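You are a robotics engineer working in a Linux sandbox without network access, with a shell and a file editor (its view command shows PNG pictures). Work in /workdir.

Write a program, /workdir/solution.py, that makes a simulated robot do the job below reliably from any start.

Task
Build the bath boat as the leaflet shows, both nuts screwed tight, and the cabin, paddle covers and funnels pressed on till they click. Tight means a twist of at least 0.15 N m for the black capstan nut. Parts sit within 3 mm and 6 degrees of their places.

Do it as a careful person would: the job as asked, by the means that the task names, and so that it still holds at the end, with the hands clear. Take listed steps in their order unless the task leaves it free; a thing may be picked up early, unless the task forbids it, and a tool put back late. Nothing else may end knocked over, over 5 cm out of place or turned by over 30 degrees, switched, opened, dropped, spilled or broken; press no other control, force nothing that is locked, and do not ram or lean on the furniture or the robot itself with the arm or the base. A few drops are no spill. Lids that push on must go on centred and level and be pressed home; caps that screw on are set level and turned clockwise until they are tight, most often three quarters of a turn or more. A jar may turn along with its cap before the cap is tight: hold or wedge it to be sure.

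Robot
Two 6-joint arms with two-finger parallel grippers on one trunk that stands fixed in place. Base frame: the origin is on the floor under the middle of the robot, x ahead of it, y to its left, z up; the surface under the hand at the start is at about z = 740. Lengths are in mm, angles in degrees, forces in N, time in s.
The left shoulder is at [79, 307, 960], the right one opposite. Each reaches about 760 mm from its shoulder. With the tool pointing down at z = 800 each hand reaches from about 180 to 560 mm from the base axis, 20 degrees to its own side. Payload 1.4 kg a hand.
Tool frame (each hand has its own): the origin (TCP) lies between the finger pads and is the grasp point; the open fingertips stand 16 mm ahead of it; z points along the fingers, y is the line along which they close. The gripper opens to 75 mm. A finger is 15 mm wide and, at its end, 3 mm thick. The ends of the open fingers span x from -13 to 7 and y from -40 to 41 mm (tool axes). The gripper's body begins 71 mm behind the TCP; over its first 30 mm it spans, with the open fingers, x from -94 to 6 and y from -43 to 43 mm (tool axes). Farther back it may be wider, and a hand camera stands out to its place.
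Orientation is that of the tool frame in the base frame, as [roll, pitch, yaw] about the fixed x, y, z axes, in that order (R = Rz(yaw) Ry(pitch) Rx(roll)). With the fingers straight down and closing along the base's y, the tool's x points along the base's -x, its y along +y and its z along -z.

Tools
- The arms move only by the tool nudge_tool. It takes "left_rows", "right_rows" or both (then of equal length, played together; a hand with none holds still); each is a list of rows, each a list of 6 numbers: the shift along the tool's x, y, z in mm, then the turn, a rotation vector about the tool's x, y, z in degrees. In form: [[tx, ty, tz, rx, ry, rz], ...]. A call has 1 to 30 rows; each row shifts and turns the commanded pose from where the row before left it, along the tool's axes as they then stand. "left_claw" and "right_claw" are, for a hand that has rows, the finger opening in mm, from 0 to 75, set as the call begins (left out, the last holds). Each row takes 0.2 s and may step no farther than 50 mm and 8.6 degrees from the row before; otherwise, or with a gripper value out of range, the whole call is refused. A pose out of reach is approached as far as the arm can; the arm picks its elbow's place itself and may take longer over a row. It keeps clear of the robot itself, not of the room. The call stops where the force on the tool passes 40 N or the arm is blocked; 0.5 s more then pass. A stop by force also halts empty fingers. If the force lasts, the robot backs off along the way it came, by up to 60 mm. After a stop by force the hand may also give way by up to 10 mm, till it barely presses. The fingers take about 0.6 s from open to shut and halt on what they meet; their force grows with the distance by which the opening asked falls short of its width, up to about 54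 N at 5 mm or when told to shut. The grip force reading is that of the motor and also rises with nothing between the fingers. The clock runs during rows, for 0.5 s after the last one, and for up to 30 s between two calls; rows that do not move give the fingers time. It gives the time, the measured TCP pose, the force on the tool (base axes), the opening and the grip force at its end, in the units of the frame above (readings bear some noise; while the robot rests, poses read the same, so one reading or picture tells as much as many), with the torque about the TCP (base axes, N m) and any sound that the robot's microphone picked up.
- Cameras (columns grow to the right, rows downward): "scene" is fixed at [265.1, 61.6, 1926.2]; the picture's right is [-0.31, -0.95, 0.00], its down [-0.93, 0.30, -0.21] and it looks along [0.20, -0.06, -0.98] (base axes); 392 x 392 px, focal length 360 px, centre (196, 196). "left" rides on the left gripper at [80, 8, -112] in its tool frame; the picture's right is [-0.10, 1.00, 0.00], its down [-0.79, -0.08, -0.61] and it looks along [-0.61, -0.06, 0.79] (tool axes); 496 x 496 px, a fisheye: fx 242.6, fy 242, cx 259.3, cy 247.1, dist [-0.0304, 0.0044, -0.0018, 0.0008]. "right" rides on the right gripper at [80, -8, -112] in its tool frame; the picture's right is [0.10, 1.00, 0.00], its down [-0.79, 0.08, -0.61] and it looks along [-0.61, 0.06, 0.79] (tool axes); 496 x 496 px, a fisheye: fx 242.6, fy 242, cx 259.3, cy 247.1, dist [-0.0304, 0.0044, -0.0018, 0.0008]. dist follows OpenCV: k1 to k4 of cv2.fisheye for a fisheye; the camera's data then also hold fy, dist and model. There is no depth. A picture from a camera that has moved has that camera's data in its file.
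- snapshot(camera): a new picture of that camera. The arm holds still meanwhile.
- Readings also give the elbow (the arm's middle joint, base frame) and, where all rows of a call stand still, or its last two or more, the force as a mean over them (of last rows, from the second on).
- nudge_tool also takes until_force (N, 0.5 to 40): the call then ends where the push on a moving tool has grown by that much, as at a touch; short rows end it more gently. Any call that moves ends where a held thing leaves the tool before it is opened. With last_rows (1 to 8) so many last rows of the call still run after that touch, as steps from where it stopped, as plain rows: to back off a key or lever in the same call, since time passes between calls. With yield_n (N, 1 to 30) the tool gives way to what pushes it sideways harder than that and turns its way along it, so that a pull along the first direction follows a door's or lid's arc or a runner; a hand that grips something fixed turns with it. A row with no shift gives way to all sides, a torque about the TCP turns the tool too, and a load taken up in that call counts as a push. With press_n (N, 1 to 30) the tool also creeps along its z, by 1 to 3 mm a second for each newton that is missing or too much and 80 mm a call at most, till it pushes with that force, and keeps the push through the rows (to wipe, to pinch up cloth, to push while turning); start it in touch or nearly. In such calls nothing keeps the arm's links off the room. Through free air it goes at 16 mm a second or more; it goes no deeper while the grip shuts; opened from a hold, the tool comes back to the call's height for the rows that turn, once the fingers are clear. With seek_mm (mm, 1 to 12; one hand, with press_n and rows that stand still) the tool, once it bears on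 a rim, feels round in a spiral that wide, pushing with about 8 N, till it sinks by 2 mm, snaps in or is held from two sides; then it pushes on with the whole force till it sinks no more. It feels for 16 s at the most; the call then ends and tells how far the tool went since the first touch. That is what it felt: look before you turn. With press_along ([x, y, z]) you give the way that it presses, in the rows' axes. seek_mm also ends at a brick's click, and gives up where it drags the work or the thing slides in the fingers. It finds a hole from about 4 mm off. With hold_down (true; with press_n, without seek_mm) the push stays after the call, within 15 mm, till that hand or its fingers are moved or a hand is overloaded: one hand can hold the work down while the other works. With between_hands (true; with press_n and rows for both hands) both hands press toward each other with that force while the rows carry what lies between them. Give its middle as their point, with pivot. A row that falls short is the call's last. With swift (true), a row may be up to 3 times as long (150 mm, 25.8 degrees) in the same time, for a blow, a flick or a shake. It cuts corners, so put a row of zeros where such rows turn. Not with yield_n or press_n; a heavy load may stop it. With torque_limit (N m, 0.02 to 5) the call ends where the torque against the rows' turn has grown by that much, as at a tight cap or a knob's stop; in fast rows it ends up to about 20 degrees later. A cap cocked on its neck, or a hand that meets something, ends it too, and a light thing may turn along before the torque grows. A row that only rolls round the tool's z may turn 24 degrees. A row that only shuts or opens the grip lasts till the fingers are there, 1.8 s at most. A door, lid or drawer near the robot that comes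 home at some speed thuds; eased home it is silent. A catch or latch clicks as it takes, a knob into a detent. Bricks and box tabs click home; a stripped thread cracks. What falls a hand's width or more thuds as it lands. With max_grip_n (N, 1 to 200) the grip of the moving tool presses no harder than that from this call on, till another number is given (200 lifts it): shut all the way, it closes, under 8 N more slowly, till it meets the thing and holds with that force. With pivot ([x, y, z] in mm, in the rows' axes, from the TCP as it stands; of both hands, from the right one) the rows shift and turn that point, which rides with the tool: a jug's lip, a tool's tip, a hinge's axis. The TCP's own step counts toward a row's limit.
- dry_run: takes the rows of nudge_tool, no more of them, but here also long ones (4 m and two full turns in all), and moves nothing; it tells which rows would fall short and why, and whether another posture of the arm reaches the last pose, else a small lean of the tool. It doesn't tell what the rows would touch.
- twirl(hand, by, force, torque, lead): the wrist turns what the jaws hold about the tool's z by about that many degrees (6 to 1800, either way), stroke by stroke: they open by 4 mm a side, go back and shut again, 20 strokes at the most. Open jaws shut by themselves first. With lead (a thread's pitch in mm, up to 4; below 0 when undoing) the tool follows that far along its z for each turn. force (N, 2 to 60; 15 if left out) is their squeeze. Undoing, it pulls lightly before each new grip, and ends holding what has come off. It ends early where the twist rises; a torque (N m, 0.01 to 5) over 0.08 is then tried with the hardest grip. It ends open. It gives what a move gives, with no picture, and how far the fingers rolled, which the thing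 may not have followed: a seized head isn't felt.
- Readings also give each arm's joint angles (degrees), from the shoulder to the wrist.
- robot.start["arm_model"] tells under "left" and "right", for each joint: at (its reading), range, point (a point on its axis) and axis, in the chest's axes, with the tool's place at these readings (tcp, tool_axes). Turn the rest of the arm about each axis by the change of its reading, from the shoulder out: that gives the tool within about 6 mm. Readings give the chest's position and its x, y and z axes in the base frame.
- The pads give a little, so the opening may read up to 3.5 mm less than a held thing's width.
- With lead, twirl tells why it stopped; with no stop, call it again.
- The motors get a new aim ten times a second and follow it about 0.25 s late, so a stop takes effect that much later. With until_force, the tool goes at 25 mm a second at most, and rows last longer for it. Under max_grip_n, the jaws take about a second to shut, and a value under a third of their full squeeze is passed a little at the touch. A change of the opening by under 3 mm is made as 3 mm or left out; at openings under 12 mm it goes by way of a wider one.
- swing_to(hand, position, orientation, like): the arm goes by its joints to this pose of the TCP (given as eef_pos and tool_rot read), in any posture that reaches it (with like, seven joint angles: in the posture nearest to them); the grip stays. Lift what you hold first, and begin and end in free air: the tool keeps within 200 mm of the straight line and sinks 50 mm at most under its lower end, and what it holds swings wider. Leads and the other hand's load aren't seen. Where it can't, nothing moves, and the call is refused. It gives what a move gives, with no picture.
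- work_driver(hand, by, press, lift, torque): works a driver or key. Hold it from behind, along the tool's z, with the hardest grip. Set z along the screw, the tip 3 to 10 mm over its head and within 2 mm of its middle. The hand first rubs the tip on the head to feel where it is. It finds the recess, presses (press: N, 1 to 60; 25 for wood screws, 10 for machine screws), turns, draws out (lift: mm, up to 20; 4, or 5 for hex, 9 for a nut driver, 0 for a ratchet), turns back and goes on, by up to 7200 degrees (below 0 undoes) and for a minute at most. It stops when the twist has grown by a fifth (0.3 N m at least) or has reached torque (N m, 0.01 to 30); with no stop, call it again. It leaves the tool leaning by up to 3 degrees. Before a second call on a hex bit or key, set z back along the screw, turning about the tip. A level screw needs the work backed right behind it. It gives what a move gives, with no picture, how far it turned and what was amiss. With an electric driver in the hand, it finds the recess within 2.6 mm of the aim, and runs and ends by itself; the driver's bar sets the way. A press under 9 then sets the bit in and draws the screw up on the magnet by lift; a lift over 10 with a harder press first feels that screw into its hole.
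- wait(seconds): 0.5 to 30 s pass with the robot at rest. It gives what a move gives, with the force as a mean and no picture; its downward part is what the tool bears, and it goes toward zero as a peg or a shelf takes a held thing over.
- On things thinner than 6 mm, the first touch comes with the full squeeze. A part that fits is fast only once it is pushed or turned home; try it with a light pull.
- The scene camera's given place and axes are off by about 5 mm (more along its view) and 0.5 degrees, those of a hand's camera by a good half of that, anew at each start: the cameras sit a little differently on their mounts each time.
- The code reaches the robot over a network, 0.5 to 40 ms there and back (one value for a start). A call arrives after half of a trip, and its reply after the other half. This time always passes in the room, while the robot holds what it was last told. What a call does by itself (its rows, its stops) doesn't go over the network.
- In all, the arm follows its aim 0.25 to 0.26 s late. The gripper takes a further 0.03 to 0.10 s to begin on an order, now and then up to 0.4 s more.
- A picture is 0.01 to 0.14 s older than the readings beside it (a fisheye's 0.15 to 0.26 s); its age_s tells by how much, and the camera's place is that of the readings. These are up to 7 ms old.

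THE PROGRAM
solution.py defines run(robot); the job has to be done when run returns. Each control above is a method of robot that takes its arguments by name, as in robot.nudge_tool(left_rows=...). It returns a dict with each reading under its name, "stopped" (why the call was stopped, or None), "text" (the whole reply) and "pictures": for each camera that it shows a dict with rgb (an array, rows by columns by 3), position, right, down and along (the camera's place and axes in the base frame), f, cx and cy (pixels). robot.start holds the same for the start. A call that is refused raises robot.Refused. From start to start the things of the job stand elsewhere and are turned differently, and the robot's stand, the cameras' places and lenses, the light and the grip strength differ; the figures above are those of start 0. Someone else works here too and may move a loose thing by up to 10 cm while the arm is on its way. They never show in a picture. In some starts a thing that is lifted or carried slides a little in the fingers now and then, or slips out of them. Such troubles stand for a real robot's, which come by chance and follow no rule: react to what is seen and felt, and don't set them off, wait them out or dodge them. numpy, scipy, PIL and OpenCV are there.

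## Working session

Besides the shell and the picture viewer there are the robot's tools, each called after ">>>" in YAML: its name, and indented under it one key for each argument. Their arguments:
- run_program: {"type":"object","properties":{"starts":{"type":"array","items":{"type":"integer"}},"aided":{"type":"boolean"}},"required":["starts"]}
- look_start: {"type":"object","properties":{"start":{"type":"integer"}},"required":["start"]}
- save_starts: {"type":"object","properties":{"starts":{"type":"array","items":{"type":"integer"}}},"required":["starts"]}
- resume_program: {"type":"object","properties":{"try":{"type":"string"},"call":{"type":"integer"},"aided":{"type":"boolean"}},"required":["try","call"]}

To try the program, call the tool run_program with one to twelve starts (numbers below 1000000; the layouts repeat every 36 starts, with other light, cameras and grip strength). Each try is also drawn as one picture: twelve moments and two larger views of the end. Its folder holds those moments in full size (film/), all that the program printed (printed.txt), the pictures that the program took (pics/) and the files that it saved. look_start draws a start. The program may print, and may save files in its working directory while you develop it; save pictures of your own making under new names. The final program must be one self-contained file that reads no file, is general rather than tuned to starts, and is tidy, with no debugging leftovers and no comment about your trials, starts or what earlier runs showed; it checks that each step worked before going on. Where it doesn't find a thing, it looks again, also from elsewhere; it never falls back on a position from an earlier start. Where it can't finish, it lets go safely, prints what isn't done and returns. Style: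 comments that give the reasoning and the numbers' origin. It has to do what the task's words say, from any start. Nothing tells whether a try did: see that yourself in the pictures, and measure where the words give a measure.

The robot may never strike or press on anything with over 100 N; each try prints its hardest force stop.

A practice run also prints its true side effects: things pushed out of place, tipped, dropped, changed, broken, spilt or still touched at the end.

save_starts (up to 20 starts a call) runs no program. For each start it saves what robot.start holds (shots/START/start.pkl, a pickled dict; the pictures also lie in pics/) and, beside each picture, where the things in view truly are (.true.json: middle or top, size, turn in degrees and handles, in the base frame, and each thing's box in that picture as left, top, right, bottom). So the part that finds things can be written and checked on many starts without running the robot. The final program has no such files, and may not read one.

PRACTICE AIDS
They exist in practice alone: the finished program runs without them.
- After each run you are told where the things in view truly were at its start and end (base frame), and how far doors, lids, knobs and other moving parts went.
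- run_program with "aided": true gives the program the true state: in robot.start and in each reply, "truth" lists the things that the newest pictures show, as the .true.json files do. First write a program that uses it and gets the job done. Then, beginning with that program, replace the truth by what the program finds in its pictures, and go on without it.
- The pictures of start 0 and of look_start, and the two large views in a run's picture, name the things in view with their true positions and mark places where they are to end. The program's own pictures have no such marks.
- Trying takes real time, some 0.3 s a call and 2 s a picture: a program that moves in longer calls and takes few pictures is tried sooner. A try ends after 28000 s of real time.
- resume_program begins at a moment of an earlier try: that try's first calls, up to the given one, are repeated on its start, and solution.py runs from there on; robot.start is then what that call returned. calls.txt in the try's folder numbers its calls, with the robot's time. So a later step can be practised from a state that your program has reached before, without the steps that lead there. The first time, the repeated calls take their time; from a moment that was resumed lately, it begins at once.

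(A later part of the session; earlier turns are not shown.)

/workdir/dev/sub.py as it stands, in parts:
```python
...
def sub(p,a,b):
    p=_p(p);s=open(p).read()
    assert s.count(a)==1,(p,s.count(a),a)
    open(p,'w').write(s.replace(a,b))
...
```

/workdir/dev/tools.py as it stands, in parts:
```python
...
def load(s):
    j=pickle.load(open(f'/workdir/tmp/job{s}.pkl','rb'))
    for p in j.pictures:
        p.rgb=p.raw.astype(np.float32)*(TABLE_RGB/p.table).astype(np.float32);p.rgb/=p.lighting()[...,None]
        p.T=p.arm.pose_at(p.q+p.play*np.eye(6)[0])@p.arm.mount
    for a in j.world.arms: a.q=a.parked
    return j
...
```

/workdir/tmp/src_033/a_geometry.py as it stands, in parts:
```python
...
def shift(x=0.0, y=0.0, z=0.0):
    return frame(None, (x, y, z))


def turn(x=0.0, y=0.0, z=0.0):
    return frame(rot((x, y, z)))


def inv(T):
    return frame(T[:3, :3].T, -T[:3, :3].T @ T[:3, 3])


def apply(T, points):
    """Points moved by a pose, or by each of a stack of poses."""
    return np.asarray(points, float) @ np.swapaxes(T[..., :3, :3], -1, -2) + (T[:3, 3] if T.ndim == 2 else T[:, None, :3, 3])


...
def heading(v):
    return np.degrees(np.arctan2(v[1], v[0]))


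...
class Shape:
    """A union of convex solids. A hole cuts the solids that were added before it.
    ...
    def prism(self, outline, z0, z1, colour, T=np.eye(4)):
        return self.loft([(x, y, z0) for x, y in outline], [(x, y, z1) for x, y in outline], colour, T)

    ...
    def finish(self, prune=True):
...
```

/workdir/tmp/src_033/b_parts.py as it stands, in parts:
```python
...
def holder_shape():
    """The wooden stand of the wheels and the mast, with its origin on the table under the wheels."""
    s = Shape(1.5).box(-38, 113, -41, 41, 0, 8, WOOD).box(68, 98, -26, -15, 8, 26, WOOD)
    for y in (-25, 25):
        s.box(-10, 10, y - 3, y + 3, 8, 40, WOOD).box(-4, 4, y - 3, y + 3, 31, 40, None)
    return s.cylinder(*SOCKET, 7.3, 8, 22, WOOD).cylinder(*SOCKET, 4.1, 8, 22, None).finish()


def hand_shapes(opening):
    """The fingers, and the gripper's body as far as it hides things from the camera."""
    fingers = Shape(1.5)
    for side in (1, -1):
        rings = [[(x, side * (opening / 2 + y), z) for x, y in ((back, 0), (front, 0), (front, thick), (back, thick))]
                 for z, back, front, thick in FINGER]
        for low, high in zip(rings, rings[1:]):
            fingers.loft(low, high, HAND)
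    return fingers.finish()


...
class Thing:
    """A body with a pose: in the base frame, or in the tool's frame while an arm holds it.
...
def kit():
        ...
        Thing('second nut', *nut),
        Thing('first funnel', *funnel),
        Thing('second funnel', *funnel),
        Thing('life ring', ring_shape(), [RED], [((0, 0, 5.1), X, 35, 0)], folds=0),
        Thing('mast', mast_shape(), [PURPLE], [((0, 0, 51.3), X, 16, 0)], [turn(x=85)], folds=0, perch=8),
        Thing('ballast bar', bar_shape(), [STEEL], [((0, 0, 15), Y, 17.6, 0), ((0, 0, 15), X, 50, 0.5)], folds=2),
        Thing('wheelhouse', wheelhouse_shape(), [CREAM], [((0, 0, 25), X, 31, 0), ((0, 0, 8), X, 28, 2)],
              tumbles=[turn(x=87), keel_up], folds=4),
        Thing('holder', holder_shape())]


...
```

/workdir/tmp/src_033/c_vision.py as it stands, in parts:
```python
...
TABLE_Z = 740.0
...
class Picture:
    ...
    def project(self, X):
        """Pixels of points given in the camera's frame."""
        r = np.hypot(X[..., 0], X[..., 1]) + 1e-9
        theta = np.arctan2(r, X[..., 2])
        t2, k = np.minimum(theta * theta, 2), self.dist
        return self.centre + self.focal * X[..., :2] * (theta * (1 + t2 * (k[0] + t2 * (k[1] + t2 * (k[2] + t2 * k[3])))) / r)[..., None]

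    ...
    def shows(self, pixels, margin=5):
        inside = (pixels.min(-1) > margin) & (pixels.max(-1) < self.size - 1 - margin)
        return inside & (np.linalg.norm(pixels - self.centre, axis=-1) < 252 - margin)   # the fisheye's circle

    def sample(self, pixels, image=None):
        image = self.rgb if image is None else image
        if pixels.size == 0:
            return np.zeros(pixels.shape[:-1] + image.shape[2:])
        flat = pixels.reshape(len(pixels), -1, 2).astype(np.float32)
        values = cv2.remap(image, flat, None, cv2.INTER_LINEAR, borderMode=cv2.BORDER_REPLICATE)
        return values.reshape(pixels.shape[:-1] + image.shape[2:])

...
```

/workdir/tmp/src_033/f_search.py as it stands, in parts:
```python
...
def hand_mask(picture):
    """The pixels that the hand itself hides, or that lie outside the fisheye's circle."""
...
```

View /workdir/tmp/m.png

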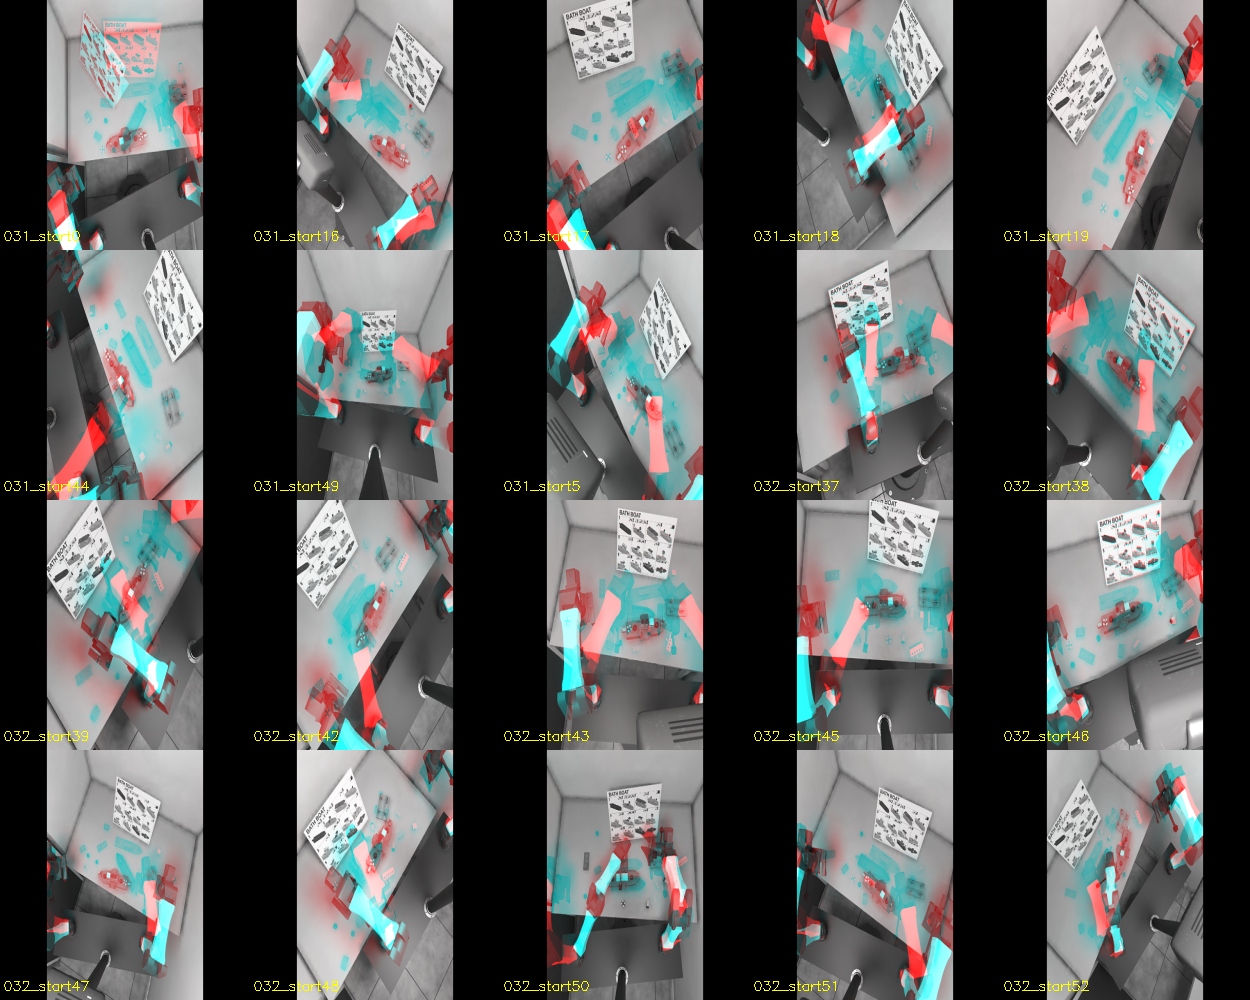

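```bash
cd /workdir; sed -n 1,273p src/c_vision.py
```

```text
from a_geometry import *

# -------------------------------------------------------------------- vision

TABLE_Z = 740.0
TABLE_RGB = np.array([170.0, 150.0, 123.0])   # pictures are scaled so that the table has this colour

# Chroma is red - green and blue - green, both over the brightness. Sheen and shade move a paint along
# a line in it. Per colour: that line's two ends, the spread about it, and the range of brightness (table: 1).
PAINT = {
    TABLE: ((0.11, -0.15), (0.25, -0.31), 0.025, (0.45, 1.08)), BLUE: ((-0.08, 0.2), (-0.55, 0.85), 0.09, (0.1, 1.1)),
    BROWN: ((0.46, -0.37), (0.7, -0.5), 0.05, (0.15, 1.1)), ORANGE: ((0.7, -0.52), (1.1, -0.7), 0.07, (0.25, 1.2)),
    YELLOW: ((0.22, -0.62), (0.42, -0.95), 0.1, (0.3, 1.5)), TEAL: ((-0.35, -0.18), (-0.9, -0.18), 0.07, (0.15, 1.1)),
    GREEN: ((-0.22, -0.42), (-0.72, -0.8), 0.09, (0.15, 1.3)), RED: ((0.7, -0.17), (1.45, -0.15), 0.08, (0.15, 1.2)),
    PURPLE: ((0.3, 0.25), (0.65, 0.95), 0.12, (0.15, 1.1)), WHITE: ((0.03, -0.08), (0.1, -0.13), 0.035, (1.12, 4)),
    CREAM: ((0.03, -0.12), (0.17, -0.3), 0.035, (1.2, 4)), STEEL: ((-0.02, -0.03), (0.08, -0.1), 0.025, (0.85, 4)),
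    BLACK: ((0.05, -0.06), (0.2, -0.24), 0.04, (0.0, 0.43)), WOOD: ((0.33, -0.33), (0.48, -0.42), 0.04, (0.25, 1.2)),
    PANE: ((-0.05, -0.02), (-0.4, 0.25), 0.06, (0.1, 0.75)), HAND: ((0.07, -0.08), (0.23, -0.26), 0.04, (0.0, 0.48)),
    SHADED: ((0.02, -0.06), (0.25, -0.31), 0.04, (0.35, 4)),
}
NEUTRAL = PALE + (BLACK, HAND, STRIPED, SHADED)
TONE = np.zeros(SHADED + 2)   # 1: brighter than whatever borders on it, -1: darker
TONE[[WHITE, CREAM]], TONE[[BLACK, HAND, PANE]] = 1, -1


def chroma(rgb):
    light = rgb.mean(-1) + 3
    return (rgb[..., 0] - rgb[..., 1]) / light, (rgb[..., 2] - rgb[..., 1]) / light, light / TABLE_RGB.mean()


def likeness(features, colour, lenient=False):
    """0 to 1: how well pixels match a colour. Lenient, it lets deep shade pass, and sheen that halves the chroma."""
    if colour == GLARE:
        return np.full(features[0].shape, 0.8)
    if colour == STRIPED:   # red, white, and the pink that blur makes of the two
        return np.maximum(likeness(features, RED, True), likeness((*features[:2], features[2] + 0.5), WHITE, lenient))
    u, v, light = features
    if colour == BLACK:   # it may gleam, and is a plain grey then
        light = np.where(u - v < 0.2, np.minimum(light, np.maximum(0.3, light - 0.55)), light)
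    (u0, v0), (u1, v1), spread, (darkest, brightest) = PAINT[colour]
    grain = 0.006 / light   # dark pixels are grainier
    if lenient:
        u0, v0, spread, grain = (u0 + 0.06) / 2, (v0 - 0.06) / 2, 1.25 * spread, 2.5 * grain
        darkest, brightest = 0.3 * darkest, 1.4 * brightest
    u, v, du, dv = u - u0, v - v0, u1 - u0, v1 - v0
    along = np.clip((u * du + v * dv) / (du * du + dv * dv), 0, 1)
    off = ((u - along * du) ** 2 + (v - along * dv) ** 2) / (spread + grain) ** 2
    off = off + (np.maximum(np.maximum(darkest - light, light - brightest), 0) / 0.06) ** 2
    return 1 / (1 + off * off / 8)


class Picture:
    """One picture with its lens. self.T is the camera's pose (x right, y down, z ahead)."""

    def __init__(self, data, usual=TABLE_RGB):
        self.focal = np.array([data['f'], data['fy']], float)
        self.centre = np.array([data['cx'], data['cy']], float)
        self.dist = np.array(data['dist'], float)
        axes = Rotation.from_matrix(np.c_[data['right'], data['down'], data['along']]).as_matrix()
        self.T = frame(axes, data['position'])
        self.raw = np.asarray(data['rgb'])
        self.size = self.raw.shape[0]
        self.table = self.table_colour(usual)
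        gain = (TABLE_RGB / self.table).astype(np.float32)
        self.rgb = self.raw * gain
        self.rgb[(self.raw > 248).all(-1)] = 255 * gain.min()   # burnt out, so there is no cast to undo
        self.rgb /= self.lighting()[..., None]
        self.maps = {}

    def table_colour(self, usual):
        """The median colour where the middle of the table is in view: it undoes colour cast and exposure."""
        pixels = np.stack(np.meshgrid(*[np.arange(0, self.size, 5)] * 2), -1).reshape(-1, 2)
        x, y, _ = self.on_plane(pixels, TABLE_Z).T
        rgb = self.raw[pixels[:, 1], pixels[:, 0]].astype(float)
        u, v, light = chroma(rgb)
        table = (np.abs(x - 460) < 170) & (np.abs(y) < 450) & (np.hypot(u - 0.15, v + 0.2) < 0.15) & (light > 0.5)
        return np.median(rgb[table], axis=0) if table.sum() > 150 else usual

    def lighting(self):
        """How bright the table is round each pixel: this takes out the arm's soft shadow."""
        u, v, light = chroma(cv2.resize(self.rgb, None, fx=0.25, fy=0.25, interpolation=cv2.INTER_AREA))
        weight, local = likeness((u, v, np.minimum(light, 1)), TABLE), 1.0
        for above in (1.5, 1.15, 1.12, 1.12):
            w = (weight * (light < above * local) * (light > 0.72 * local)).astype(np.float32)
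            local = (cv2.GaussianBlur(w * light, (0, 0), 6) + 0.02) / (cv2.GaussianBlur(w, (0, 0), 6) + 0.02)
        return cv2.resize(local.astype(np.float32), (self.size, self.size))

    def on_plane(self, pixels, z):
        """Where the rays through these pixels meet a level plane; far off if they don't."""
        rays = self.rays(pixels) @ self.T[:3, :3].T
        return self.T[:3, 3] + rays * ((z - self.T[2, 3]) / np.minimum(rays[..., 2:], -0.02))

    def project(self, X):
        """Pixels of points given in the camera's frame."""
        r = np.hypot(X[..., 0], X[..., 1]) + 1e-9
        theta = np.arctan2(r, X[..., 2])
        t2, k = np.minimum(theta * theta, 2), self.dist
        return self.centre + self.focal * X[..., :2] * (theta * (1 + t2 * (k[0] + t2 * (k[1] + t2 * (k[2] + t2 * k[3])))) / r)[..., None]

    def rays(self, pixels):
        xy = (np.asarray(pixels, float) - self.centre) / self.focal
        bent = np.linalg.norm(xy, axis=-1, keepdims=True) + 1e-9
        theta, k = bent, self.dist
        for _ in range(5):
            t2 = theta * theta
            theta = bent / (1 + t2 * (k[0] + t2 * (k[1] + t2 * (k[2] + t2 * k[3]))))
        return np.concatenate([xy * np.sin(theta) / bent, np.cos(theta)], -1)

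    def shows(self, pixels, margin=5):
        inside = (pixels.min(-1) > margin) & (pixels.max(-1) < self.size - 1 - margin)
        return inside & (np.linalg.norm(pixels - self.centre, axis=-1) < 252 - margin)   # the fisheye's circle

    def sample(self, pixels, image=None):
        image = self.rgb if image is None else image
        if pixels.size == 0:
            return np.zeros(pixels.shape[:-1] + image.shape[2:])
        flat = pixels.reshape(len(pixels), -1, 2).astype(np.float32)
        values = cv2.remap(image, flat, None, cv2.INTER_LINEAR, borderMode=cv2.BORDER_REPLICATE)
        return values.reshape(pixels.shape[:-1] + image.shape[2:])

    def likeness(self, colour):
        if colour not in self.maps:
            like = likeness(chroma(cv2.GaussianBlur(self.rgb, (0, 0), 0.7)), colour)
            if colour in PALE:   # any of them may be burnt out
                like[(self.raw.max(-1) > 245) & (self.raw.min(-1) > 200)] = 1
            self.maps[colour] = (255 * like).astype(np.uint8)
        return self.maps[colour] / np.float32(255)


class Edges:
    """The edge points of a shape that a picture should show, with the colours on both sides."""

    def __init__(self, picture, shape, T, others=(), spacing=1.5):
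        scale = picture.focal[0] / max(np.linalg.norm(apply(T, shape.middle)), 90)
        stride = max(1, int(spacing / (scale * shape.spacing)))
        point, tangent, concave = shape.outline(-T[:3, :3].T @ T[:3, 3], stride)
        P = apply(T, point)
        keep = picture.shows(picture.project(P)) & (P[:, 2] > 5)
        bodies = [(shape, T)] + list(others)
        distance = np.linalg.norm(P, axis=1)
        keep[keep] = cast_scene(bodies, unit(P[keep]))[0] > distance[keep] - 0.7
        point, tangent, concave, P, distance = point[keep], tangent[keep], concave[keep], P[keep], distance[keep]
        pixel = picture.project(P)
        along = picture.project(P + 0.1 * tangent @ T[:3, :3].T) - pixel
        length = np.linalg.norm(along, axis=1) * 10 * shape.spacing * stride
        normal = unit(along)[:, ::-1] * [1, -1]
        probes = picture.rays(np.vstack([pixel + s * normal for s in (-0.25, 0.25, -1.8, 1.8)]))
        depth, colour, owner = (x.reshape(4, -1) for x in cast_scene(bodies, probes, picture.T[2, :3]))
        # Drop points that something nearer borders on, those that aren't on this shape's skin,
        # and creases so close to a border that the picture can't show the two apart.
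        keep = ~((owner > 0) & (depth < distance - 2)).any(0) & (owner[:2] == 0).any(0)
        keep &= (colour[0] != colour[1]) | ((colour[2] == colour[0]) & (colour[3] == colour[0]))
        keep &= (colour[0] == colour[1]) | (colour[2] != colour[3])
        solid = (colour != UNKNOWN) & (colour != GLARE) & (owner == 0)
        colour = colour[2:]
        keep &= solid[:2].any(0) & solid[2:].any(0)
        self.point, self.tangent, self.colour = point[keep], tangent[keep], colour[:, keep]
        self.border = (self.colour[0] != self.colour[1]) & (self.colour != GLARE).all(0)
        # A shaded pale face against the table hardly shows, and its own shadow is easily taken for it.
        self.border &= ~((self.colour == SHADED).any(0) & (self.colour == UNKNOWN).any(0))
        self.hued = self.border & ~np.isin(self.colour, NEUTRAL + (UNKNOWN, PANE)).all(0)
        self.weight = (np.minimum(length, 6) * np.where(concave, 0.25, 1))[keep] * np.where(self.border, 1, 0.6)
        self.place(picture, T)

    def place(self, picture, T):
        P, tangent = apply(T, self.point), self.tangent @ T[:3, :3].T
        self.pixel = picture.project(P)
        self.normal = unit(picture.project(P + 0.1 * tangent) - self.pixel)[:, ::-1] * [1, -1]
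        across = unit(cross(P, tangent))
        gain = 10 * ((picture.project(P + 0.1 * across) - self.pixel) * self.normal).sum(1, keepdims=True)
        self.jacobian = gain * np.c_[across, cross(P - T[:3, 3], across) * RAD]

    def search(self, picture, reach):
        """For each point, the offset (px) of the best edge along its normal and a 0 to 1 trust in it."""
        step = 0.5 if reach < 5 else 1.0
        lag = int(round(2 / step))
        s = np.arange(-int(reach / step) - lag, int(reach / step) + lag + 1) * step
        line = self.pixel[:, None] + s[:, None] * self.normal[:, None]
        aside = 0.7 * self.normal[:, None, ::-1] * [1, -1]
        profile = (picture.sample(line + aside) + picture.sample(line - aside)) / 2
        features = chroma(profile)
        like = np.zeros((2,) + profile.shape[:2])
        for colour in set(self.colour.ravel()) - {UNKNOWN}:
            rows = (self.colour == colour).any(0)
            sure, may = np.zeros_like(like)
            sure[rows], may[rows] = (likeness([f[rows] for f in features], SHADED if colour in PALE else colour, lenient)
                                     for lenient in (False, True))
            for side in (0, 1):
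                like[side] += may * (self.colour[side] == colour)[:, None]
                free = (self.colour[side] == UNKNOWN) & (self.colour[1 - side] == colour)
                like[side][free] = 1 - (0.5 if colour in NEUTRAL else 0.85) * sure[free]
        fits = (0.08 + like[0][:, :-2 * lag]) * (0.08 + like[1][:, 2 * lag:])
        tone = ((TONE[self.colour[1]] - TONE[self.colour[0]]) * ~self.hued)[:, None]
        fits *= np.where(tone * (features[2][:, 2 * lag:] - features[2][:, :-2 * lag]) < 0, 0.2, 1)
        if reach < 5:   # gloss may falsify any colour, so close by a sharp edge counts for something anyway
            fits = np.minimum(fits + 0.3, 1.1)
        # Shadow and shading scale a colour. The direction in colour space that best tells the two sides
        # apart (Fisher's) therefore discounts both, and a shadow beside an edge doesn't shift it.
        before, after = profile[:, :-2 * lag], profile[:, 2 * lag:]
        direction = after - before
        spread_a, spread_b = 0.1 * before, 0.1 * after
        noise = 5.0 ** 2
        aa, bb, ab = noise + (spread_a ** 2).sum(-1), noise + (spread_b ** 2).sum(-1), (spread_a * spread_b).sum(-1)
        da, db, det = (direction * spread_a).sum(-1), (direction * spread_b).sum(-1), aa * bb - ab * ab
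        direction = (direction - spread_a * ((bb * da - ab * db) / det)[..., None]
                     - spread_b * ((aa * db - ab * da) / det)[..., None]) / noise
        direction /= np.sqrt(np.maximum((direction * (after - before)).sum(-1), 1e-6))[..., None]
        half = max(1, lag // 2)
        slope = profile[:, 2 * half:] - profile[:, :-2 * half]
        n = fits.shape[1]
        left, mid, right = ((slope[:, lag - half + k:lag - half + k + n] * direction).sum(-1) for k in (-1, 0, 1))
        peak = (mid >= left) & (mid > right) & (mid > 0)
        strength = np.where(peak, mid ** 2 / (mid ** 2 + np.where(self.hued, 1.0, 0.2)[:, None]), 0) * fits
        s = s[lag:-lag]
        best = np.argmax(strength * np.exp(-0.5 * (s / (0.7 * reach)) ** 2), axis=1)
        rows = np.arange(len(best))
        left, mid, right = left[rows, best], mid[rows, best], right[rows, best]
        fraction = np.clip(0.5 * (right - left) / np.maximum(2 * mid - left - right, 1e-6), -0.5, 0.5)
        # Light bleeds into the dark side of an edge: by 0.4 px at full contrast, as parts of known size show.
        before, after = before[rows, best].mean(1), after[rows, best].mean(1)
        return s[best] + step * fraction + 0.4 * (after - before) / (after + before + 1), np.minimum(strength[rows, best], 1)


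class Fit:
    """A pose in the camera's frame and its information matrix.

    score is the share of the outline (length, in px) that matched; support is that share among
    the edges which fix the worst direction: long sides that match don't vouch for the ends.
    """

    def __init__(self, T, information=np.zeros((6, 6)), score=0.0, support=0.0, length=0.0):
        self.T, self.information, self.score, self.support, self.length = T, information, score, support, length
        self.merit = score + 0.5 * support if length > 25 else 0.0


def fit_pose(picture, shape, T, prior, others=(), reaches=(6, 4, 2.5, 2), anchor=None, spacing=1.5):
    """Pull a shape's outline onto the picture's edges. prior is the information that ties it to anchor."""
    anchor = T if anchor is None else anchor
    edges = None
    for k, reach in enumerate(reaches):
        if edges is None or k == len(reaches) - 1 or moved > 1.5:
            edges, moved = Edges(picture, shape, T, others, spacing if reach < 5 else max(spacing, 3)), 0
        else:
            edges.place(picture, T)
        if len(edges.point) < 8:
            return Fit(T)
        offset, trust = edges.search(picture, reach)
        if reach > 5:   # from afar only borders between colours can be told apart
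            trust = trust * edges.border
        J, step = edges.jacobian, np.zeros(6)
        for width in np.geomspace(0.6 * reach, max(0.45, 0.18 * reach), 6):
            # Edge errors are about 0.4 px and alike over some 8 px of outline.
            weight = edges.weight * trust / (1 + ((offset - J @ step) / width) ** 2) ** 1.5 / (8 * 0.4 ** 2)
            information = (J.T * weight) @ J
            step = np.linalg.solve(information + prior + 1e-6 * np.eye(6),
                                   J.T @ (weight * offset) + prior @ twist_to(T, anchor))
        moved += np.abs(J @ step).max()
        T = twisted(T, step)
    allowed = max(0.7, 0.5 * picture.focal[0] / np.linalg.norm(apply(T, shape.middle)))   # px; the shapes are good to 0.5 mm
    good = trust * np.exp(-0.5 * ((offset - J @ step) / allowed) ** 2)
    weight = edges.weight * np.where(edges.border, 1, 0.35)
    support = eigh((J.T * weight * good) @ J + 3 * prior, (J.T * weight) @ J + 3 * prior, eigvals_only=True)[0]
    return Fit(T, information, weight @ good / weight.sum(), support, weight.sum())


def search_pose(picture, shape, T, covariance, others=()):
    """fit_pose, searching as widely as the covariance of the expected pose T calls for."""
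    edges = Edges(picture, shape, T, others, 6)
    if len(edges.point) < 4:
        return Fit(T)
    reach = min(2.5 * np.sqrt(((edges.jacobian @ covariance) * edges.jacobian).sum(1).max()), 40)
    reaches = [r for r in (32, 20, 12, 7, 4.5) if r < 1.5 * reach] + [3, 2, 2]
    return fit_pose(picture, shape, T, np.linalg.inv(covariance), others, reaches)
```

```bash
cd /workdir; cat dev/t_st.py; python3 - <<'EOF'
import cv2,numpy as np,glob
ims=[]
for p in ('033_start74','033_start72'):
    f=sorted(glob.glob('runs/'+p+'/pics/*.png'),key=lambda x:int(x.split('/')[-1].split('_')[0]))
    f=[x for x in f if not x.split('/')[-1].startswith('000')]
    for k in (0,4,5,6,11):
        ims.append(cv2.resize(cv2.imread(f[k]),(300,300),interpolation=cv2.INTER_AREA))
cv2.imwrite('tmp/m.png',np.vstack([np.hstack(ims[i:i+5]) for i in range(0,10,5)]))
EOF
```

```text
# python3 t_st.py RUN..: take_stock offline; score of the true sighting / best false one
from tools import *
import f_search,io,contextlib,os
rng=np.random.default_rng(int(os.environ.get('SEED',0)))
for run in sys.argv[1:]:
    j=load(run);H=[t for t in j.truth if 'hull' in t['name']][0];off=j.part['hull'].middle()-H['centre'];o=[]
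    if os.environ.get('SEED'): j.pictures=[p for i,p in enumerate(j.pictures) if i<12 or rng.random()<0.5]
    f=getattr(f_search,'_s',f_search.sightings);f_search._s=f
    def g(world,pictures,thing,*a):
        r=f(world,pictures,thing,*a);C=np.array([t['centre'] for t in j.truth if thing.name in NAMES.get(t['name'],[])])+off
        d=[np.linalg.norm(C-apply(T,thing.shape.middle),axis=1) for s,T in r]
        good=min(max([s for (s,T),x in zip(r,d) if x[k]<14],default=0) for k in range(len(C)))
        bad=max([s for (s,T),x in zip(r,d) if x.min()>14],default=0)
        o.append(f"{thing.name.split()[-1][:6]} {good*100:2.0f}/{bad*100:<2.0f}{'!' if good<0.45 or bad>good-0.2 else ' '}");return r
    f_search.sightings=g;t0=time.process_time()
    with contextlib.redirect_stdout(io.StringIO()): j.take_stock()
    print(run[1:].replace('start','').ljust(5),''.join(o),int(time.process_time()-t0))
```

View /workdir/tmp/m.png

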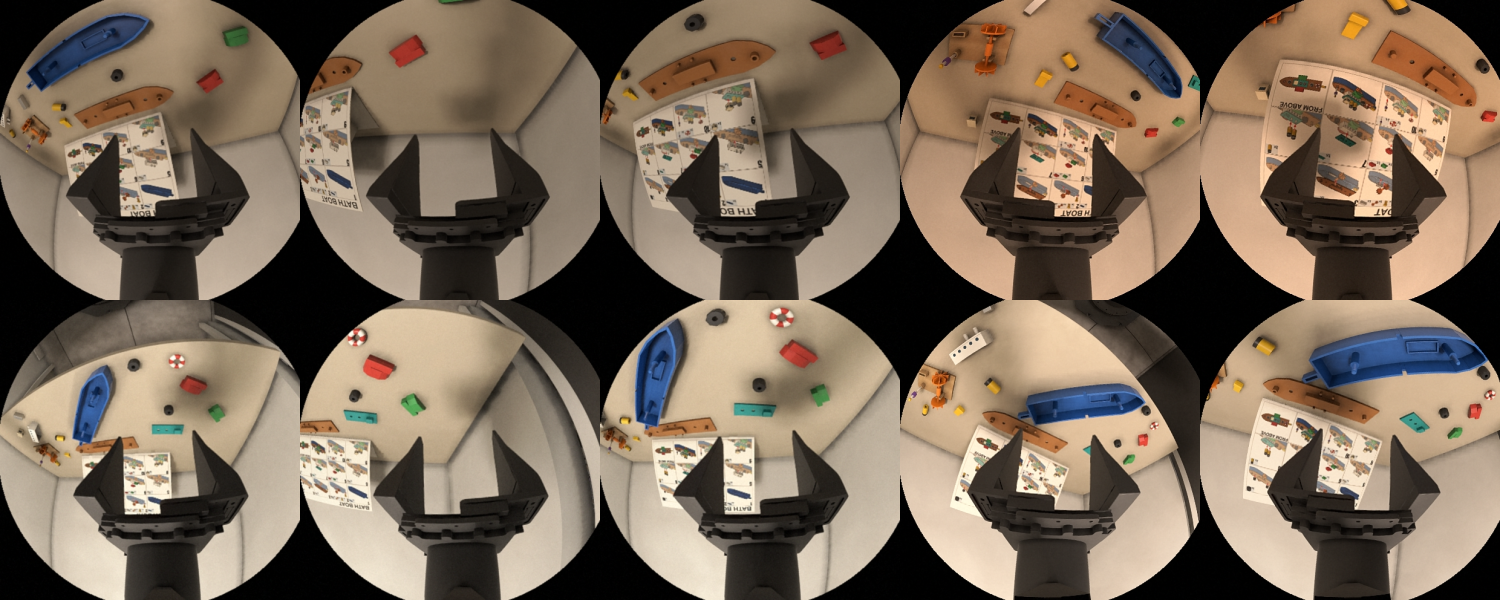

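```bash
cd /workdir; export OMP_NUM_THREADS=1; python3 - <<'EOF'
import numpy as np,pickle
from scipy.optimize import least_squares
C={0:[(119,28),(242,30),(125,101),(229,103)],3:[(1005,51),(1134,16),(1039,121),(1145,90)],4:[(53,361),(174,348),(78,437),(177,424)],7:[(1176,331),(1304,375),(1158,412),(1263,452)],1:[(527,43),(635,110),(496,120),(574,177)],11:[(1021,728),(1138,682),(1058,803),(1153,745)]}
def proj(s,P):
    c=pickle.load(open(f'shots/{s}/start.pkl','rb'))['pictures']['scene']
    D=P-c['position'];z=D@c['along']
    return np.c_[c['cx']+c['f']*(D@c['right'])/z,c['cy']+c['f']*(D@c['down'])/z]
def res(p):
    W,H,t=p[:3];o=[]
    for k,(s,c) in enumerate(C.items()):
        x,y,a=p[3+3*k:6+3*k];a=np.radians(a);R=np.array([[np.cos(a),-np.sin(a),0],[np.sin(a),np.cos(a),0],[0,0,1]])
        b,u=H*np.sin(np.radians(t)),H*np.cos(np.radians(t))
        P=np.array([(b,W/2,u),(b,-W/2,u),(0,W/2,0),(0,-W/2,0)])@R.T+[x,y,740]
        o.append((proj(s,P)-(np.array(c)-[330*(s%4),330*(s//4)])*392/330).ravel())
    return np.concatenate(o)
r=least_squares(res,[400,300,20]+[700,0,0]*len(C));print(r.x[:3].round(1),r.x[3:].reshape(-1,3).round(),np.abs(r.fun).max())
EOF
grep -n "def load" -A14 dev/tools.py; ls runs | grep sv_ | tr '\n' ' '; cat dev/st.py | head -30; grep -n "class Shape" -A62 src/a_geometry.py | grep -n "def \|\"\"\""
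```

```text
[436.8 299.1  35.3] [[ 739. -145.  -19.]
 [ 649.  158.   -6.]
 [ 698.   75.   -4.]
 [ 747.   29.    3.]
 [ 603.  162.   15.]
 [ 778. -118.  -19.]] 8.603312416288247
5:def load(s):
6-    j=pickle.load(open(f'/workdir/tmp/job{s}.pkl','rb'))
7-    for p in j.pictures:
8-        p.rgb=p.raw.astype(np.float32)*(TABLE_RGB/p.table).astype(np.float32);p.rgb/=p.lighting()[...,None]
9-        p.T=p.arm.pose_at(p.q+p.play*np.eye(6)[0])@p.arm.mount
10-    for a in j.world.arms: a.q=a.parked
11-    return j
12-def truths(s):
13-    D={}
14-    for t in truth(s):
15-        D[[n for n in NAMES[t['name']] if n not in D][0]]=t
16-    return D
17-def true_poses(t,thing):
18-    c=np.array(t['centre']);n=thing.name;Z=turn(z=t['yaw']);Rs=[Z]
19-    if 'cover' in n: Rs=[Z,Z@turn(z=180)]
sv_028_start1 sv_028_start10 sv_028_start2 sv_028_start3 sv_028_start4 sv_028_start6 sv_028_start7 sv_028_start8 sv_029_start11 sv_029_start12 sv_029_start13 sv_029_start14 sv_029_start15 sv_029_start4 sv_029_start8 sv_029_start9 # load a saved state as a job (offline)
from tools import *
def state(run,k):
    st=pickle.load(open(f'/workdir/runs/{run}/state{k}.pkl','rb'))
    job=Job(SimpleNamespace(start=pickle.load(open('/workdir/shots/0/start.pkl','rb'))));job.world.P=st['P']
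    for a,v in zip(job.world.arms,st['arms']): vars(a).update(v)
    for t in job.things: t.T=st['things'][t.name]
    job.table=Table.__new__(Table);vars(job.table).update(st['tab']);job.table.world=job.world
    job.boat[:]=[job.part[n] for n in st['boat']];job.hands=Hands(job.world,job.table,job.boat)
    return job
2:117-    """A union of convex solids. A hole cuts the solids that were added before it.
6:121-    """
8:123-    def __init__(self, spacing=1.0):
12:127-    def _along(self, a, b):
16:131-    def loft(self, low, high, colour, T=np.eye(4)):
17:132-        """The convex solid between two polygons with matching corners."""
35:150-    def prism(self, outline, z0, z1, colour, T=np.eye(4)):
38:153-    def box(self, x0, x1, y0, y1, z0, z1, colour, T=np.eye(4)):
41:156-    def cylinder(self, x, y, radius, z0, z1, colour, T=np.eye(4), outlined=True):
57:172-    def torus(self, radius, thickness, z, colour):
```

```bash
cd /workdir; export OMP_NUM_THREADS=1; ls tmp/job*.pkl | tr '\n' ' '; python3 - <<'EOF'
import cv2,numpy as np
ims=[]
for s in (0,4,7,11,3,1):
    im=cv2.imread(f'shots/{s}/pics/000_scene.png')
    x,y={0:(125,0),4:(45,0),7:(190,0),11:(20,10),3:(5,0),1:(185,40)}[s]
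    ims.append(cv2.resize(im[y:y+180,x:x+200],None,fx=2.5,fy=2.5,interpolation=cv2.INTER_CUBIC))
cv2.imwrite('tmp/m.png',np.vstack([np.hstack(ims[:3]),np.hstack(ims[3:])]))
EOF
```

```text
tmp/job028_start1.pkl tmp/job028_start10.pkl tmp/job028_start2.pkl tmp/job028_start3.pkl tmp/job028_start4.pkl tmp/job028_start6.pkl tmp/job028_start7.pkl tmp/job028_start8.pkl tmp/job029_start11.pkl tmp/job029_start12.pkl tmp/job029_start13.pkl tmp/job029_start14.pkl tmp/job029_start15.pkl tmp/job029_start4.pkl tmp/job029_start8.pkl tmp/job029_start9.pkl tmp/job1.pkl tmp/job11.pkl tmp/job16.pkl tmp/job8.pkl 
```

View /workdir/tmp/m.png

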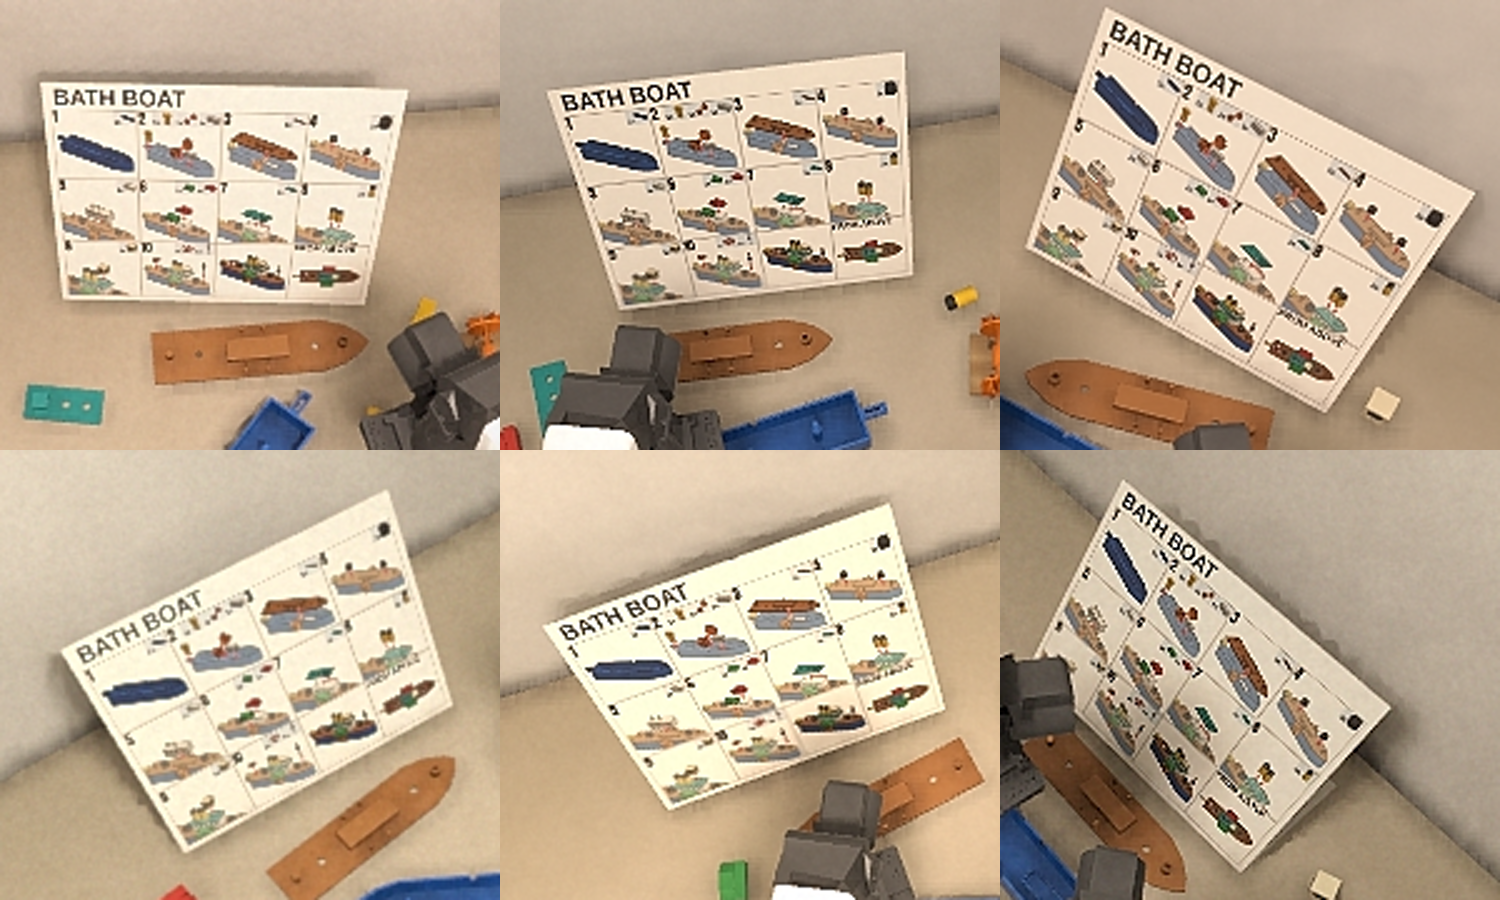

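```bash
cd /workdir; export OMP_NUM_THREADS=1; python3 - <<'EOF'
import numpy as np,pickle
from scipy.optimize import least_squares
C={0:[(39,81),(409,90),(62,299),(365,305)],4:[(547,90),(904,52),(618,310),(914,275)],7:[(1105,7),(1477,194),(1024,247),(1328,413)],11:[(60,649),(389,489),(184,854),(453,707)],3:[(543,627),(889,501),(670,811),(945,710)]}
O={0:(125,0),4:(45,0),7:(190,0),11:(20,10),3:(5,0)}
cam={s:pickle.load(open(f'shots/{s}/start.pkl','rb'))['pictures']['scene'] for s in C}
def proj(s,P):
    c=cam[s];D=P-c['position'];z=D@c['along']
    return np.c_[c['cx']+c['f']*(D@c['right'])/z,c['cy']+c['f']*(D@c['down'])/z]
def res(p):
    W,H,t=p[:3];o=[]
    for k,(s,c) in enumerate(C.items()):
        x,y,a=p[3+3*k:6+3*k];a=np.radians(a);R=np.array([[np.cos(a),-np.sin(a),0],[np.sin(a),np.cos(a),0],[0,0,1]])
        b,u=H*np.sin(np.radians(t)),H*np.cos(np.radians(t))
        P=np.array([(b,W/2,u),(b,-W/2,u),(0,W/2,0),(0,-W/2,0)])@R.T+[x,y,740]
        o.append((proj(s,P)-((np.array(c)-[500*(k%3),450*(k//3)])/2.5+O[s])).ravel())
    return np.concatenate(o)
r=least_squares(res,[400,300,20]+[700,0,0]*len(C));print(r.x[:3].round(1),r.x[3:].reshape(-1,3).round(),np.abs(r.fun).max())
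print({k:v for k,v in cam[0].items() if k!='rgb'})
EOF
sed -n 117,215p src/a_geometry.py
```

```text
[425.4 302.3  30.5] [[ 744. -146.  -19.]
 [ 706.   73.   -5.]
 [ 719.   18.   -6.]
 [ 751. -121.  -17.]
 [ 643.  145.    0.]] 0.9772791221271007
{'position': array([ 265.1,   61.6, 1926.2]), 'right': array([-0.3083, -0.9513,  0.    ]), 'down': array([-0.931 ,  0.3017, -0.2052]), 'along': array([ 0.1952, -0.0633, -0.9787]), 'f': 360.5, 'cx': 196.0, 'cy': 196.0, 'age_s': 0.033}
    """A union of convex solids. A hole cuts the solids that were added before it.

    Besides the solids (for ray casting) it holds points along its sharp edges and
    along the axes of its round parts, from which the outline in a picture follows.
    """

    def __init__(self, spacing=1.0):
        self.spacing = spacing
        self.solids, self.edges, self.tubes, self.corners = [], [], [], []

    def _along(self, a, b):
        n = max(1, int(round(np.linalg.norm(b - a) / self.spacing)))
        return np.c_[a + np.outer((np.arange(n) + 0.5) / n, b - a), np.tile(unit(b - a), (n, 1))]

    def loft(self, low, high, colour, T=np.eye(4)):
        """The convex solid between two polygons with matching corners."""
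        low, high = apply(T, low), apply(T, high)
        middle = np.r_[low, high].mean(0)
        n = len(low)
        faces = [low[:3], high[:3]] + [(low[i - 1], low[i], (high[i - 1] + high[i]) / 2) for i in range(n)]
        planes = []
        for a, b, c in faces:
            normal = unit(np.cross(b - a, c - a))
            normal = normal * np.sign(normal @ (a - middle))
            planes.append(np.r_[normal, normal @ a])
        self.solids.append((np.array(planes), None, colour))
        for i in range(n):
            self.edges += [self._along(low[i - 1], low[i]), self._along(high[i - 1], high[i]),
                           self._along(low[i], high[i])]
        if colour is not None:
            self.corners += [low, high]
        return self

    def prism(self, outline, z0, z1, colour, T=np.eye(4)):
        return self.loft([(x, y, z0) for x, y in outline], [(x, y, z1) for x, y in outline], colour, T)

    def box(self, x0, x1, y0, y1, z0, z1, colour, T=np.eye(4)):
        return self.prism([(x0, y0), (x1, y0), (x1, y1), (x0, y1)], z0, z1, colour, T)

    def cylinder(self, x, y, radius, z0, z1, colour, T=np.eye(4), outlined=True):
        a, b = apply(T, [(x, y, z0), (x, y, z1)])
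        axis = unit(b - a)
        self.solids.append((np.array([np.r_[axis, axis @ b], np.r_[-axis, -axis @ a]]), np.r_[a, axis, radius], colour))
        n = max(12, int(round(2 * np.pi * radius / self.spacing)))
        phi = (np.arange(n) + 0.5) * 2 * np.pi / n
        out = np.c_[np.cos(phi), np.sin(phi), 0 * phi] @ T[:3, :3].T
        if outlined:
            self.edges += [np.c_[end + radius * out, np.cross(axis, out)] for end in (a, b)]
        if colour is not None:
            self.corners += [end + radius * out[::max(1, n // 12)] for end in (a, b)]
            if outlined:
                line = self._along(a, b)
                self.tubes.append(np.c_[line, np.full(len(line), radius)])
        return self

    def torus(self, radius, thickness, z, colour):
        for angle in range(0, 360, 20):
            self.cylinder(radius, 0, thickness - 0.15, -2.6, 2.6, colour, shift(z=z) @ turn(z=angle) @ turn(x=90), False)
        phi = np.linspace(0, 2 * np.pi, 90, endpoint=False)
        self.tubes.append(np.c_[radius * np.cos(phi), radius * np.sin(phi), 0 * phi + z,
                                -np.sin(phi), np.cos(phi), 0 * phi, 0 * phi + thickness])
        return self

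    def finish(self, prune=True):
        self.planes = np.vstack([s[0] for s in self.solids])
        self.first = np.cumsum([0] + [len(s[0]) for s in self.solids[:-1]])
        self.round = [i for i, s in enumerate(self.solids) if s[1] is not None]
        self.axes = np.array([self.solids[i][1] for i in self.round]).reshape(-1, 7)
        self.colours = np.array([UNKNOWN if s[2] is None else s[2] for s in self.solids])
        self.holes = np.flatnonzero(self.colours == UNKNOWN)
        self.corners = np.vstack(self.corners)
        self.low, self.high = self.corners.min(0), self.corners.max(0)
        self.middle = (self.low + self.high) / 2
        self.radius = np.linalg.norm(self.corners - self.middle, axis=1).max()
        self.tubes = np.vstack(self.tubes) if self.tubes else np.zeros((0, 7))
        self.edges = np.vstack(self.edges) if self.edges else np.zeros((0, 6))
        # Probe round each edge: it is real unless the material there is absent, solid or flat.
        tangent = self.edges[:, 3:]
        u = unit(cross(tangent, np.array([[0.31, 0.53, 0.79]])))
        v = cross(tangent, u)
        ring = np.array([self.material(self.edges[:, :3] + 0.2 * (np.cos(a) * u + np.sin(a) * v))
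                         for a in np.arange(16) * np.pi / 8])
        filled = (ring != UNKNOWN).sum(0)
        painted = (np.where(ring == UNKNOWN, 99, ring).min(0) != ring.max(0)) & (filled > 0)
        real = (filled > 0) & (filled < 16) & ((filled != 8) | painted)
        self.concave = (filled > 8) & ~painted
        if prune:
            self.edges, self.concave = self.edges[real], self.concave[real]
        self.real = real
        points = np.vstack([self.corners, self.edges[:, :3], self.tubes[:, :3]])
        self.skeleton = points[np.unique(np.rint(points / 12), axis=0, return_index=True)[1]]   # a point in each 12 mm cube
        return self

    def material(self, points):
        """The colour at each point, UNKNOWN outside."""
        inside = np.maximum.reduceat(points @ self.planes[:, :3].T - self.planes[:, 3], self.first, axis=1) < 0
        for i, (*a, radius) in zip(self.round, self.axes):
            inside[:, i] &= np.linalg.norm(cross(points - a[:3], np.array([a[3:]])), axis=1) < radius
        last = inside.shape[1] - 1 - np.argmax(inside[:, ::-1], axis=1)
```

```bash
cd /workdir/dev; export OMP_NUM_THREADS=1; cat > e1.py <<'EOF'
from sub import sub, between
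sub('b_parts', '''def hand_shapes(opening):''', '''def leaflet_shape():
    """An A3 card that leans back by 30 degrees on a prop, with its origin in the middle of its lower edge.

    It is given 12 mm more all round, as its place is known no better.
    """
    return Shape(20).prism([(-14, 0), (145, 278), (165, 278), (270, 0)], -225, 225, GLARE, turn(x=90)).finish()


def hand_shapes(opening):''')
sub('b_parts', "        Thing('holder', holder_shape())]", "        Thing('holder', holder_shape()),\n        Thing('leaflet', leaflet_shape())]")
open('../src/f_search.py','a').write('''

def leaflet_pose(pictures):
    """Where the leaflet stands: the place that shows print from everywhere, with none just outside it."""
    x, y, z = np.mgrid[400:1100:6, -600:600:6, 0:200:25]
    points, total, count = np.stack([x, y, z + TABLE_Z], -1).reshape(len(x), -1, 3), 0.0, 1.0
    for picture in pictures:
        tone = cv2.GaussianBlur(np.log(picture.raw.min(-1) + np.float32(20)), (0, 0), 0.7)
        ink = cv2.morphologyEx(tone, cv2.MORPH_BLACKHAT, np.ones((11, 11))) > 0.15   # thin, and 15 % darker than the paper
        pixels = picture.project(apply(inv(picture.T), points))
        clear = picture.shows(pixels) & (picture.sample(pixels, hand_mask(picture).astype(np.float32)) < 0.5)
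        total, count = total + clear * picture.sample(pixels, cv2.blur(ink.astype(np.float32), (5, 5))), count + clear
    inked = (total / count).reshape(x.shape)
    face = [(0.577 * z, y, z) for y in range(-198, 199, 18) for z in range(25, 200, 25)]
    around = [(x, y, 0) for x in (-6, -18) for y in range(-198, 199, 18)] + [(x, y * 222, z) for x, _, z in face[:7] for y in (-1.06, -1, 1, 1.06)]
    best = (-np.inf, None)
    for yaw in range(-36, 37, 2):
        steps = np.rint(apply(turn(z=yaw), face + around) / [6, 6, 25]).astype(int)
        seen = np.array([np.roll(inked[..., k], (-i, -j), (0, 1)) for i, j, k in steps])
        score = seen[:len(face)].mean(0) - 0.5*seen[len(face):].mean(0)
        i, j = np.unravel_index(np.argmax(score), score.shape)
        if score[i, j] > best[0]:
            best = score[i, j], shift(x[i, j, 0], y[i, j, 0], TABLE_Z) @ turn(z=yaw)
    print('   leaflet', best[0].round(2), best[1][:2, 3], heading(best[1][:, 0]).round())   # dbg
    return best[1]
''')
EOF
python3 e1.py; rm e1.py
cat > t_lf.py <<'EOF'
from tools import *
import glob
ims=[]
for run in sys.argv[1:]:
    j=load(run);t0=time.process_time();print(run,end='');T=leaflet_pose(j.pictures)
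    for k in (5,11):
        p=j.pictures[k];im=p.raw[...,::-1].copy()
        c=np.array([(0,-212,0),(0,212,0),(151,212,261),(151,-212,261)])
        P=np.vstack([np.linspace(c[i-1],c[i],25) for i in range(4)])
        for q in p.project(apply(inv(p.T)@T,P)): cv2.circle(im,tuple(int(v) for v in q),2,(0,0,255),-1)
        ims.append(cv2.resize(im[60:400],(250,171),interpolation=cv2.INTER_AREA))
print(time.process_time()-t0)
ims+=[0*ims[0]]*(-len(ims)%6)
cv2.imwrite('/workdir/tmp/m.png',np.vstack([np.hstack(ims[i:i+6]) for i in range(0,len(ims),6)]))
EOF
python3 t_lf.py 028_start{1,2,3,4,6,7,8,10} 029_start{9,11,12,13,14,15} 16
```

```text
028_start1   leaflet 0.23 [604. 186.] 14.0
028_start2   leaflet 0.24 [ 574. -120.] 6.0
028_start3   leaflet 0.23 [622. 180.] -2.0
028_start4   leaflet 0.26 [706. 108.] -10.0
028_start6   leaflet 0.25 [742.  -6.] 10.0
028_start7   leaflet 0.25 [724. -18.] 6.0
028_start8   leaflet 0.28 [838.  78.] 20.0
028_start10   leaflet 0.22 [ 568. -162.] 4.0
029_start9   leaflet 0.24 [628. -72.] -12.0
029_start11   leaflet 0.26 [ 754. -174.] -4.0
029_start12   leaflet 0.22 [586. 174.] -2.0
029_start13   leaflet 0.22 [688.  24.] 22.0
029_start14   leaflet 0.23 [ 676. -186.] 14.0
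029_start15   leaflet 0.23 [ 700. -138.] 6.0Traceback (most recent call last):
  File "/workdir/dev/t_lf.py", line 5, in <module>
    j=load(run);t0=time.process_time();print(run,end='');T=leaflet_pose(j.pictures)
  File "/workdir/dev/tools.py", line 10, in load
    for a in j.world.arms: a.q=a.parked
                               ^^^^^^^^
AttributeError: 'Arm' object has no attribute 'parked'
```

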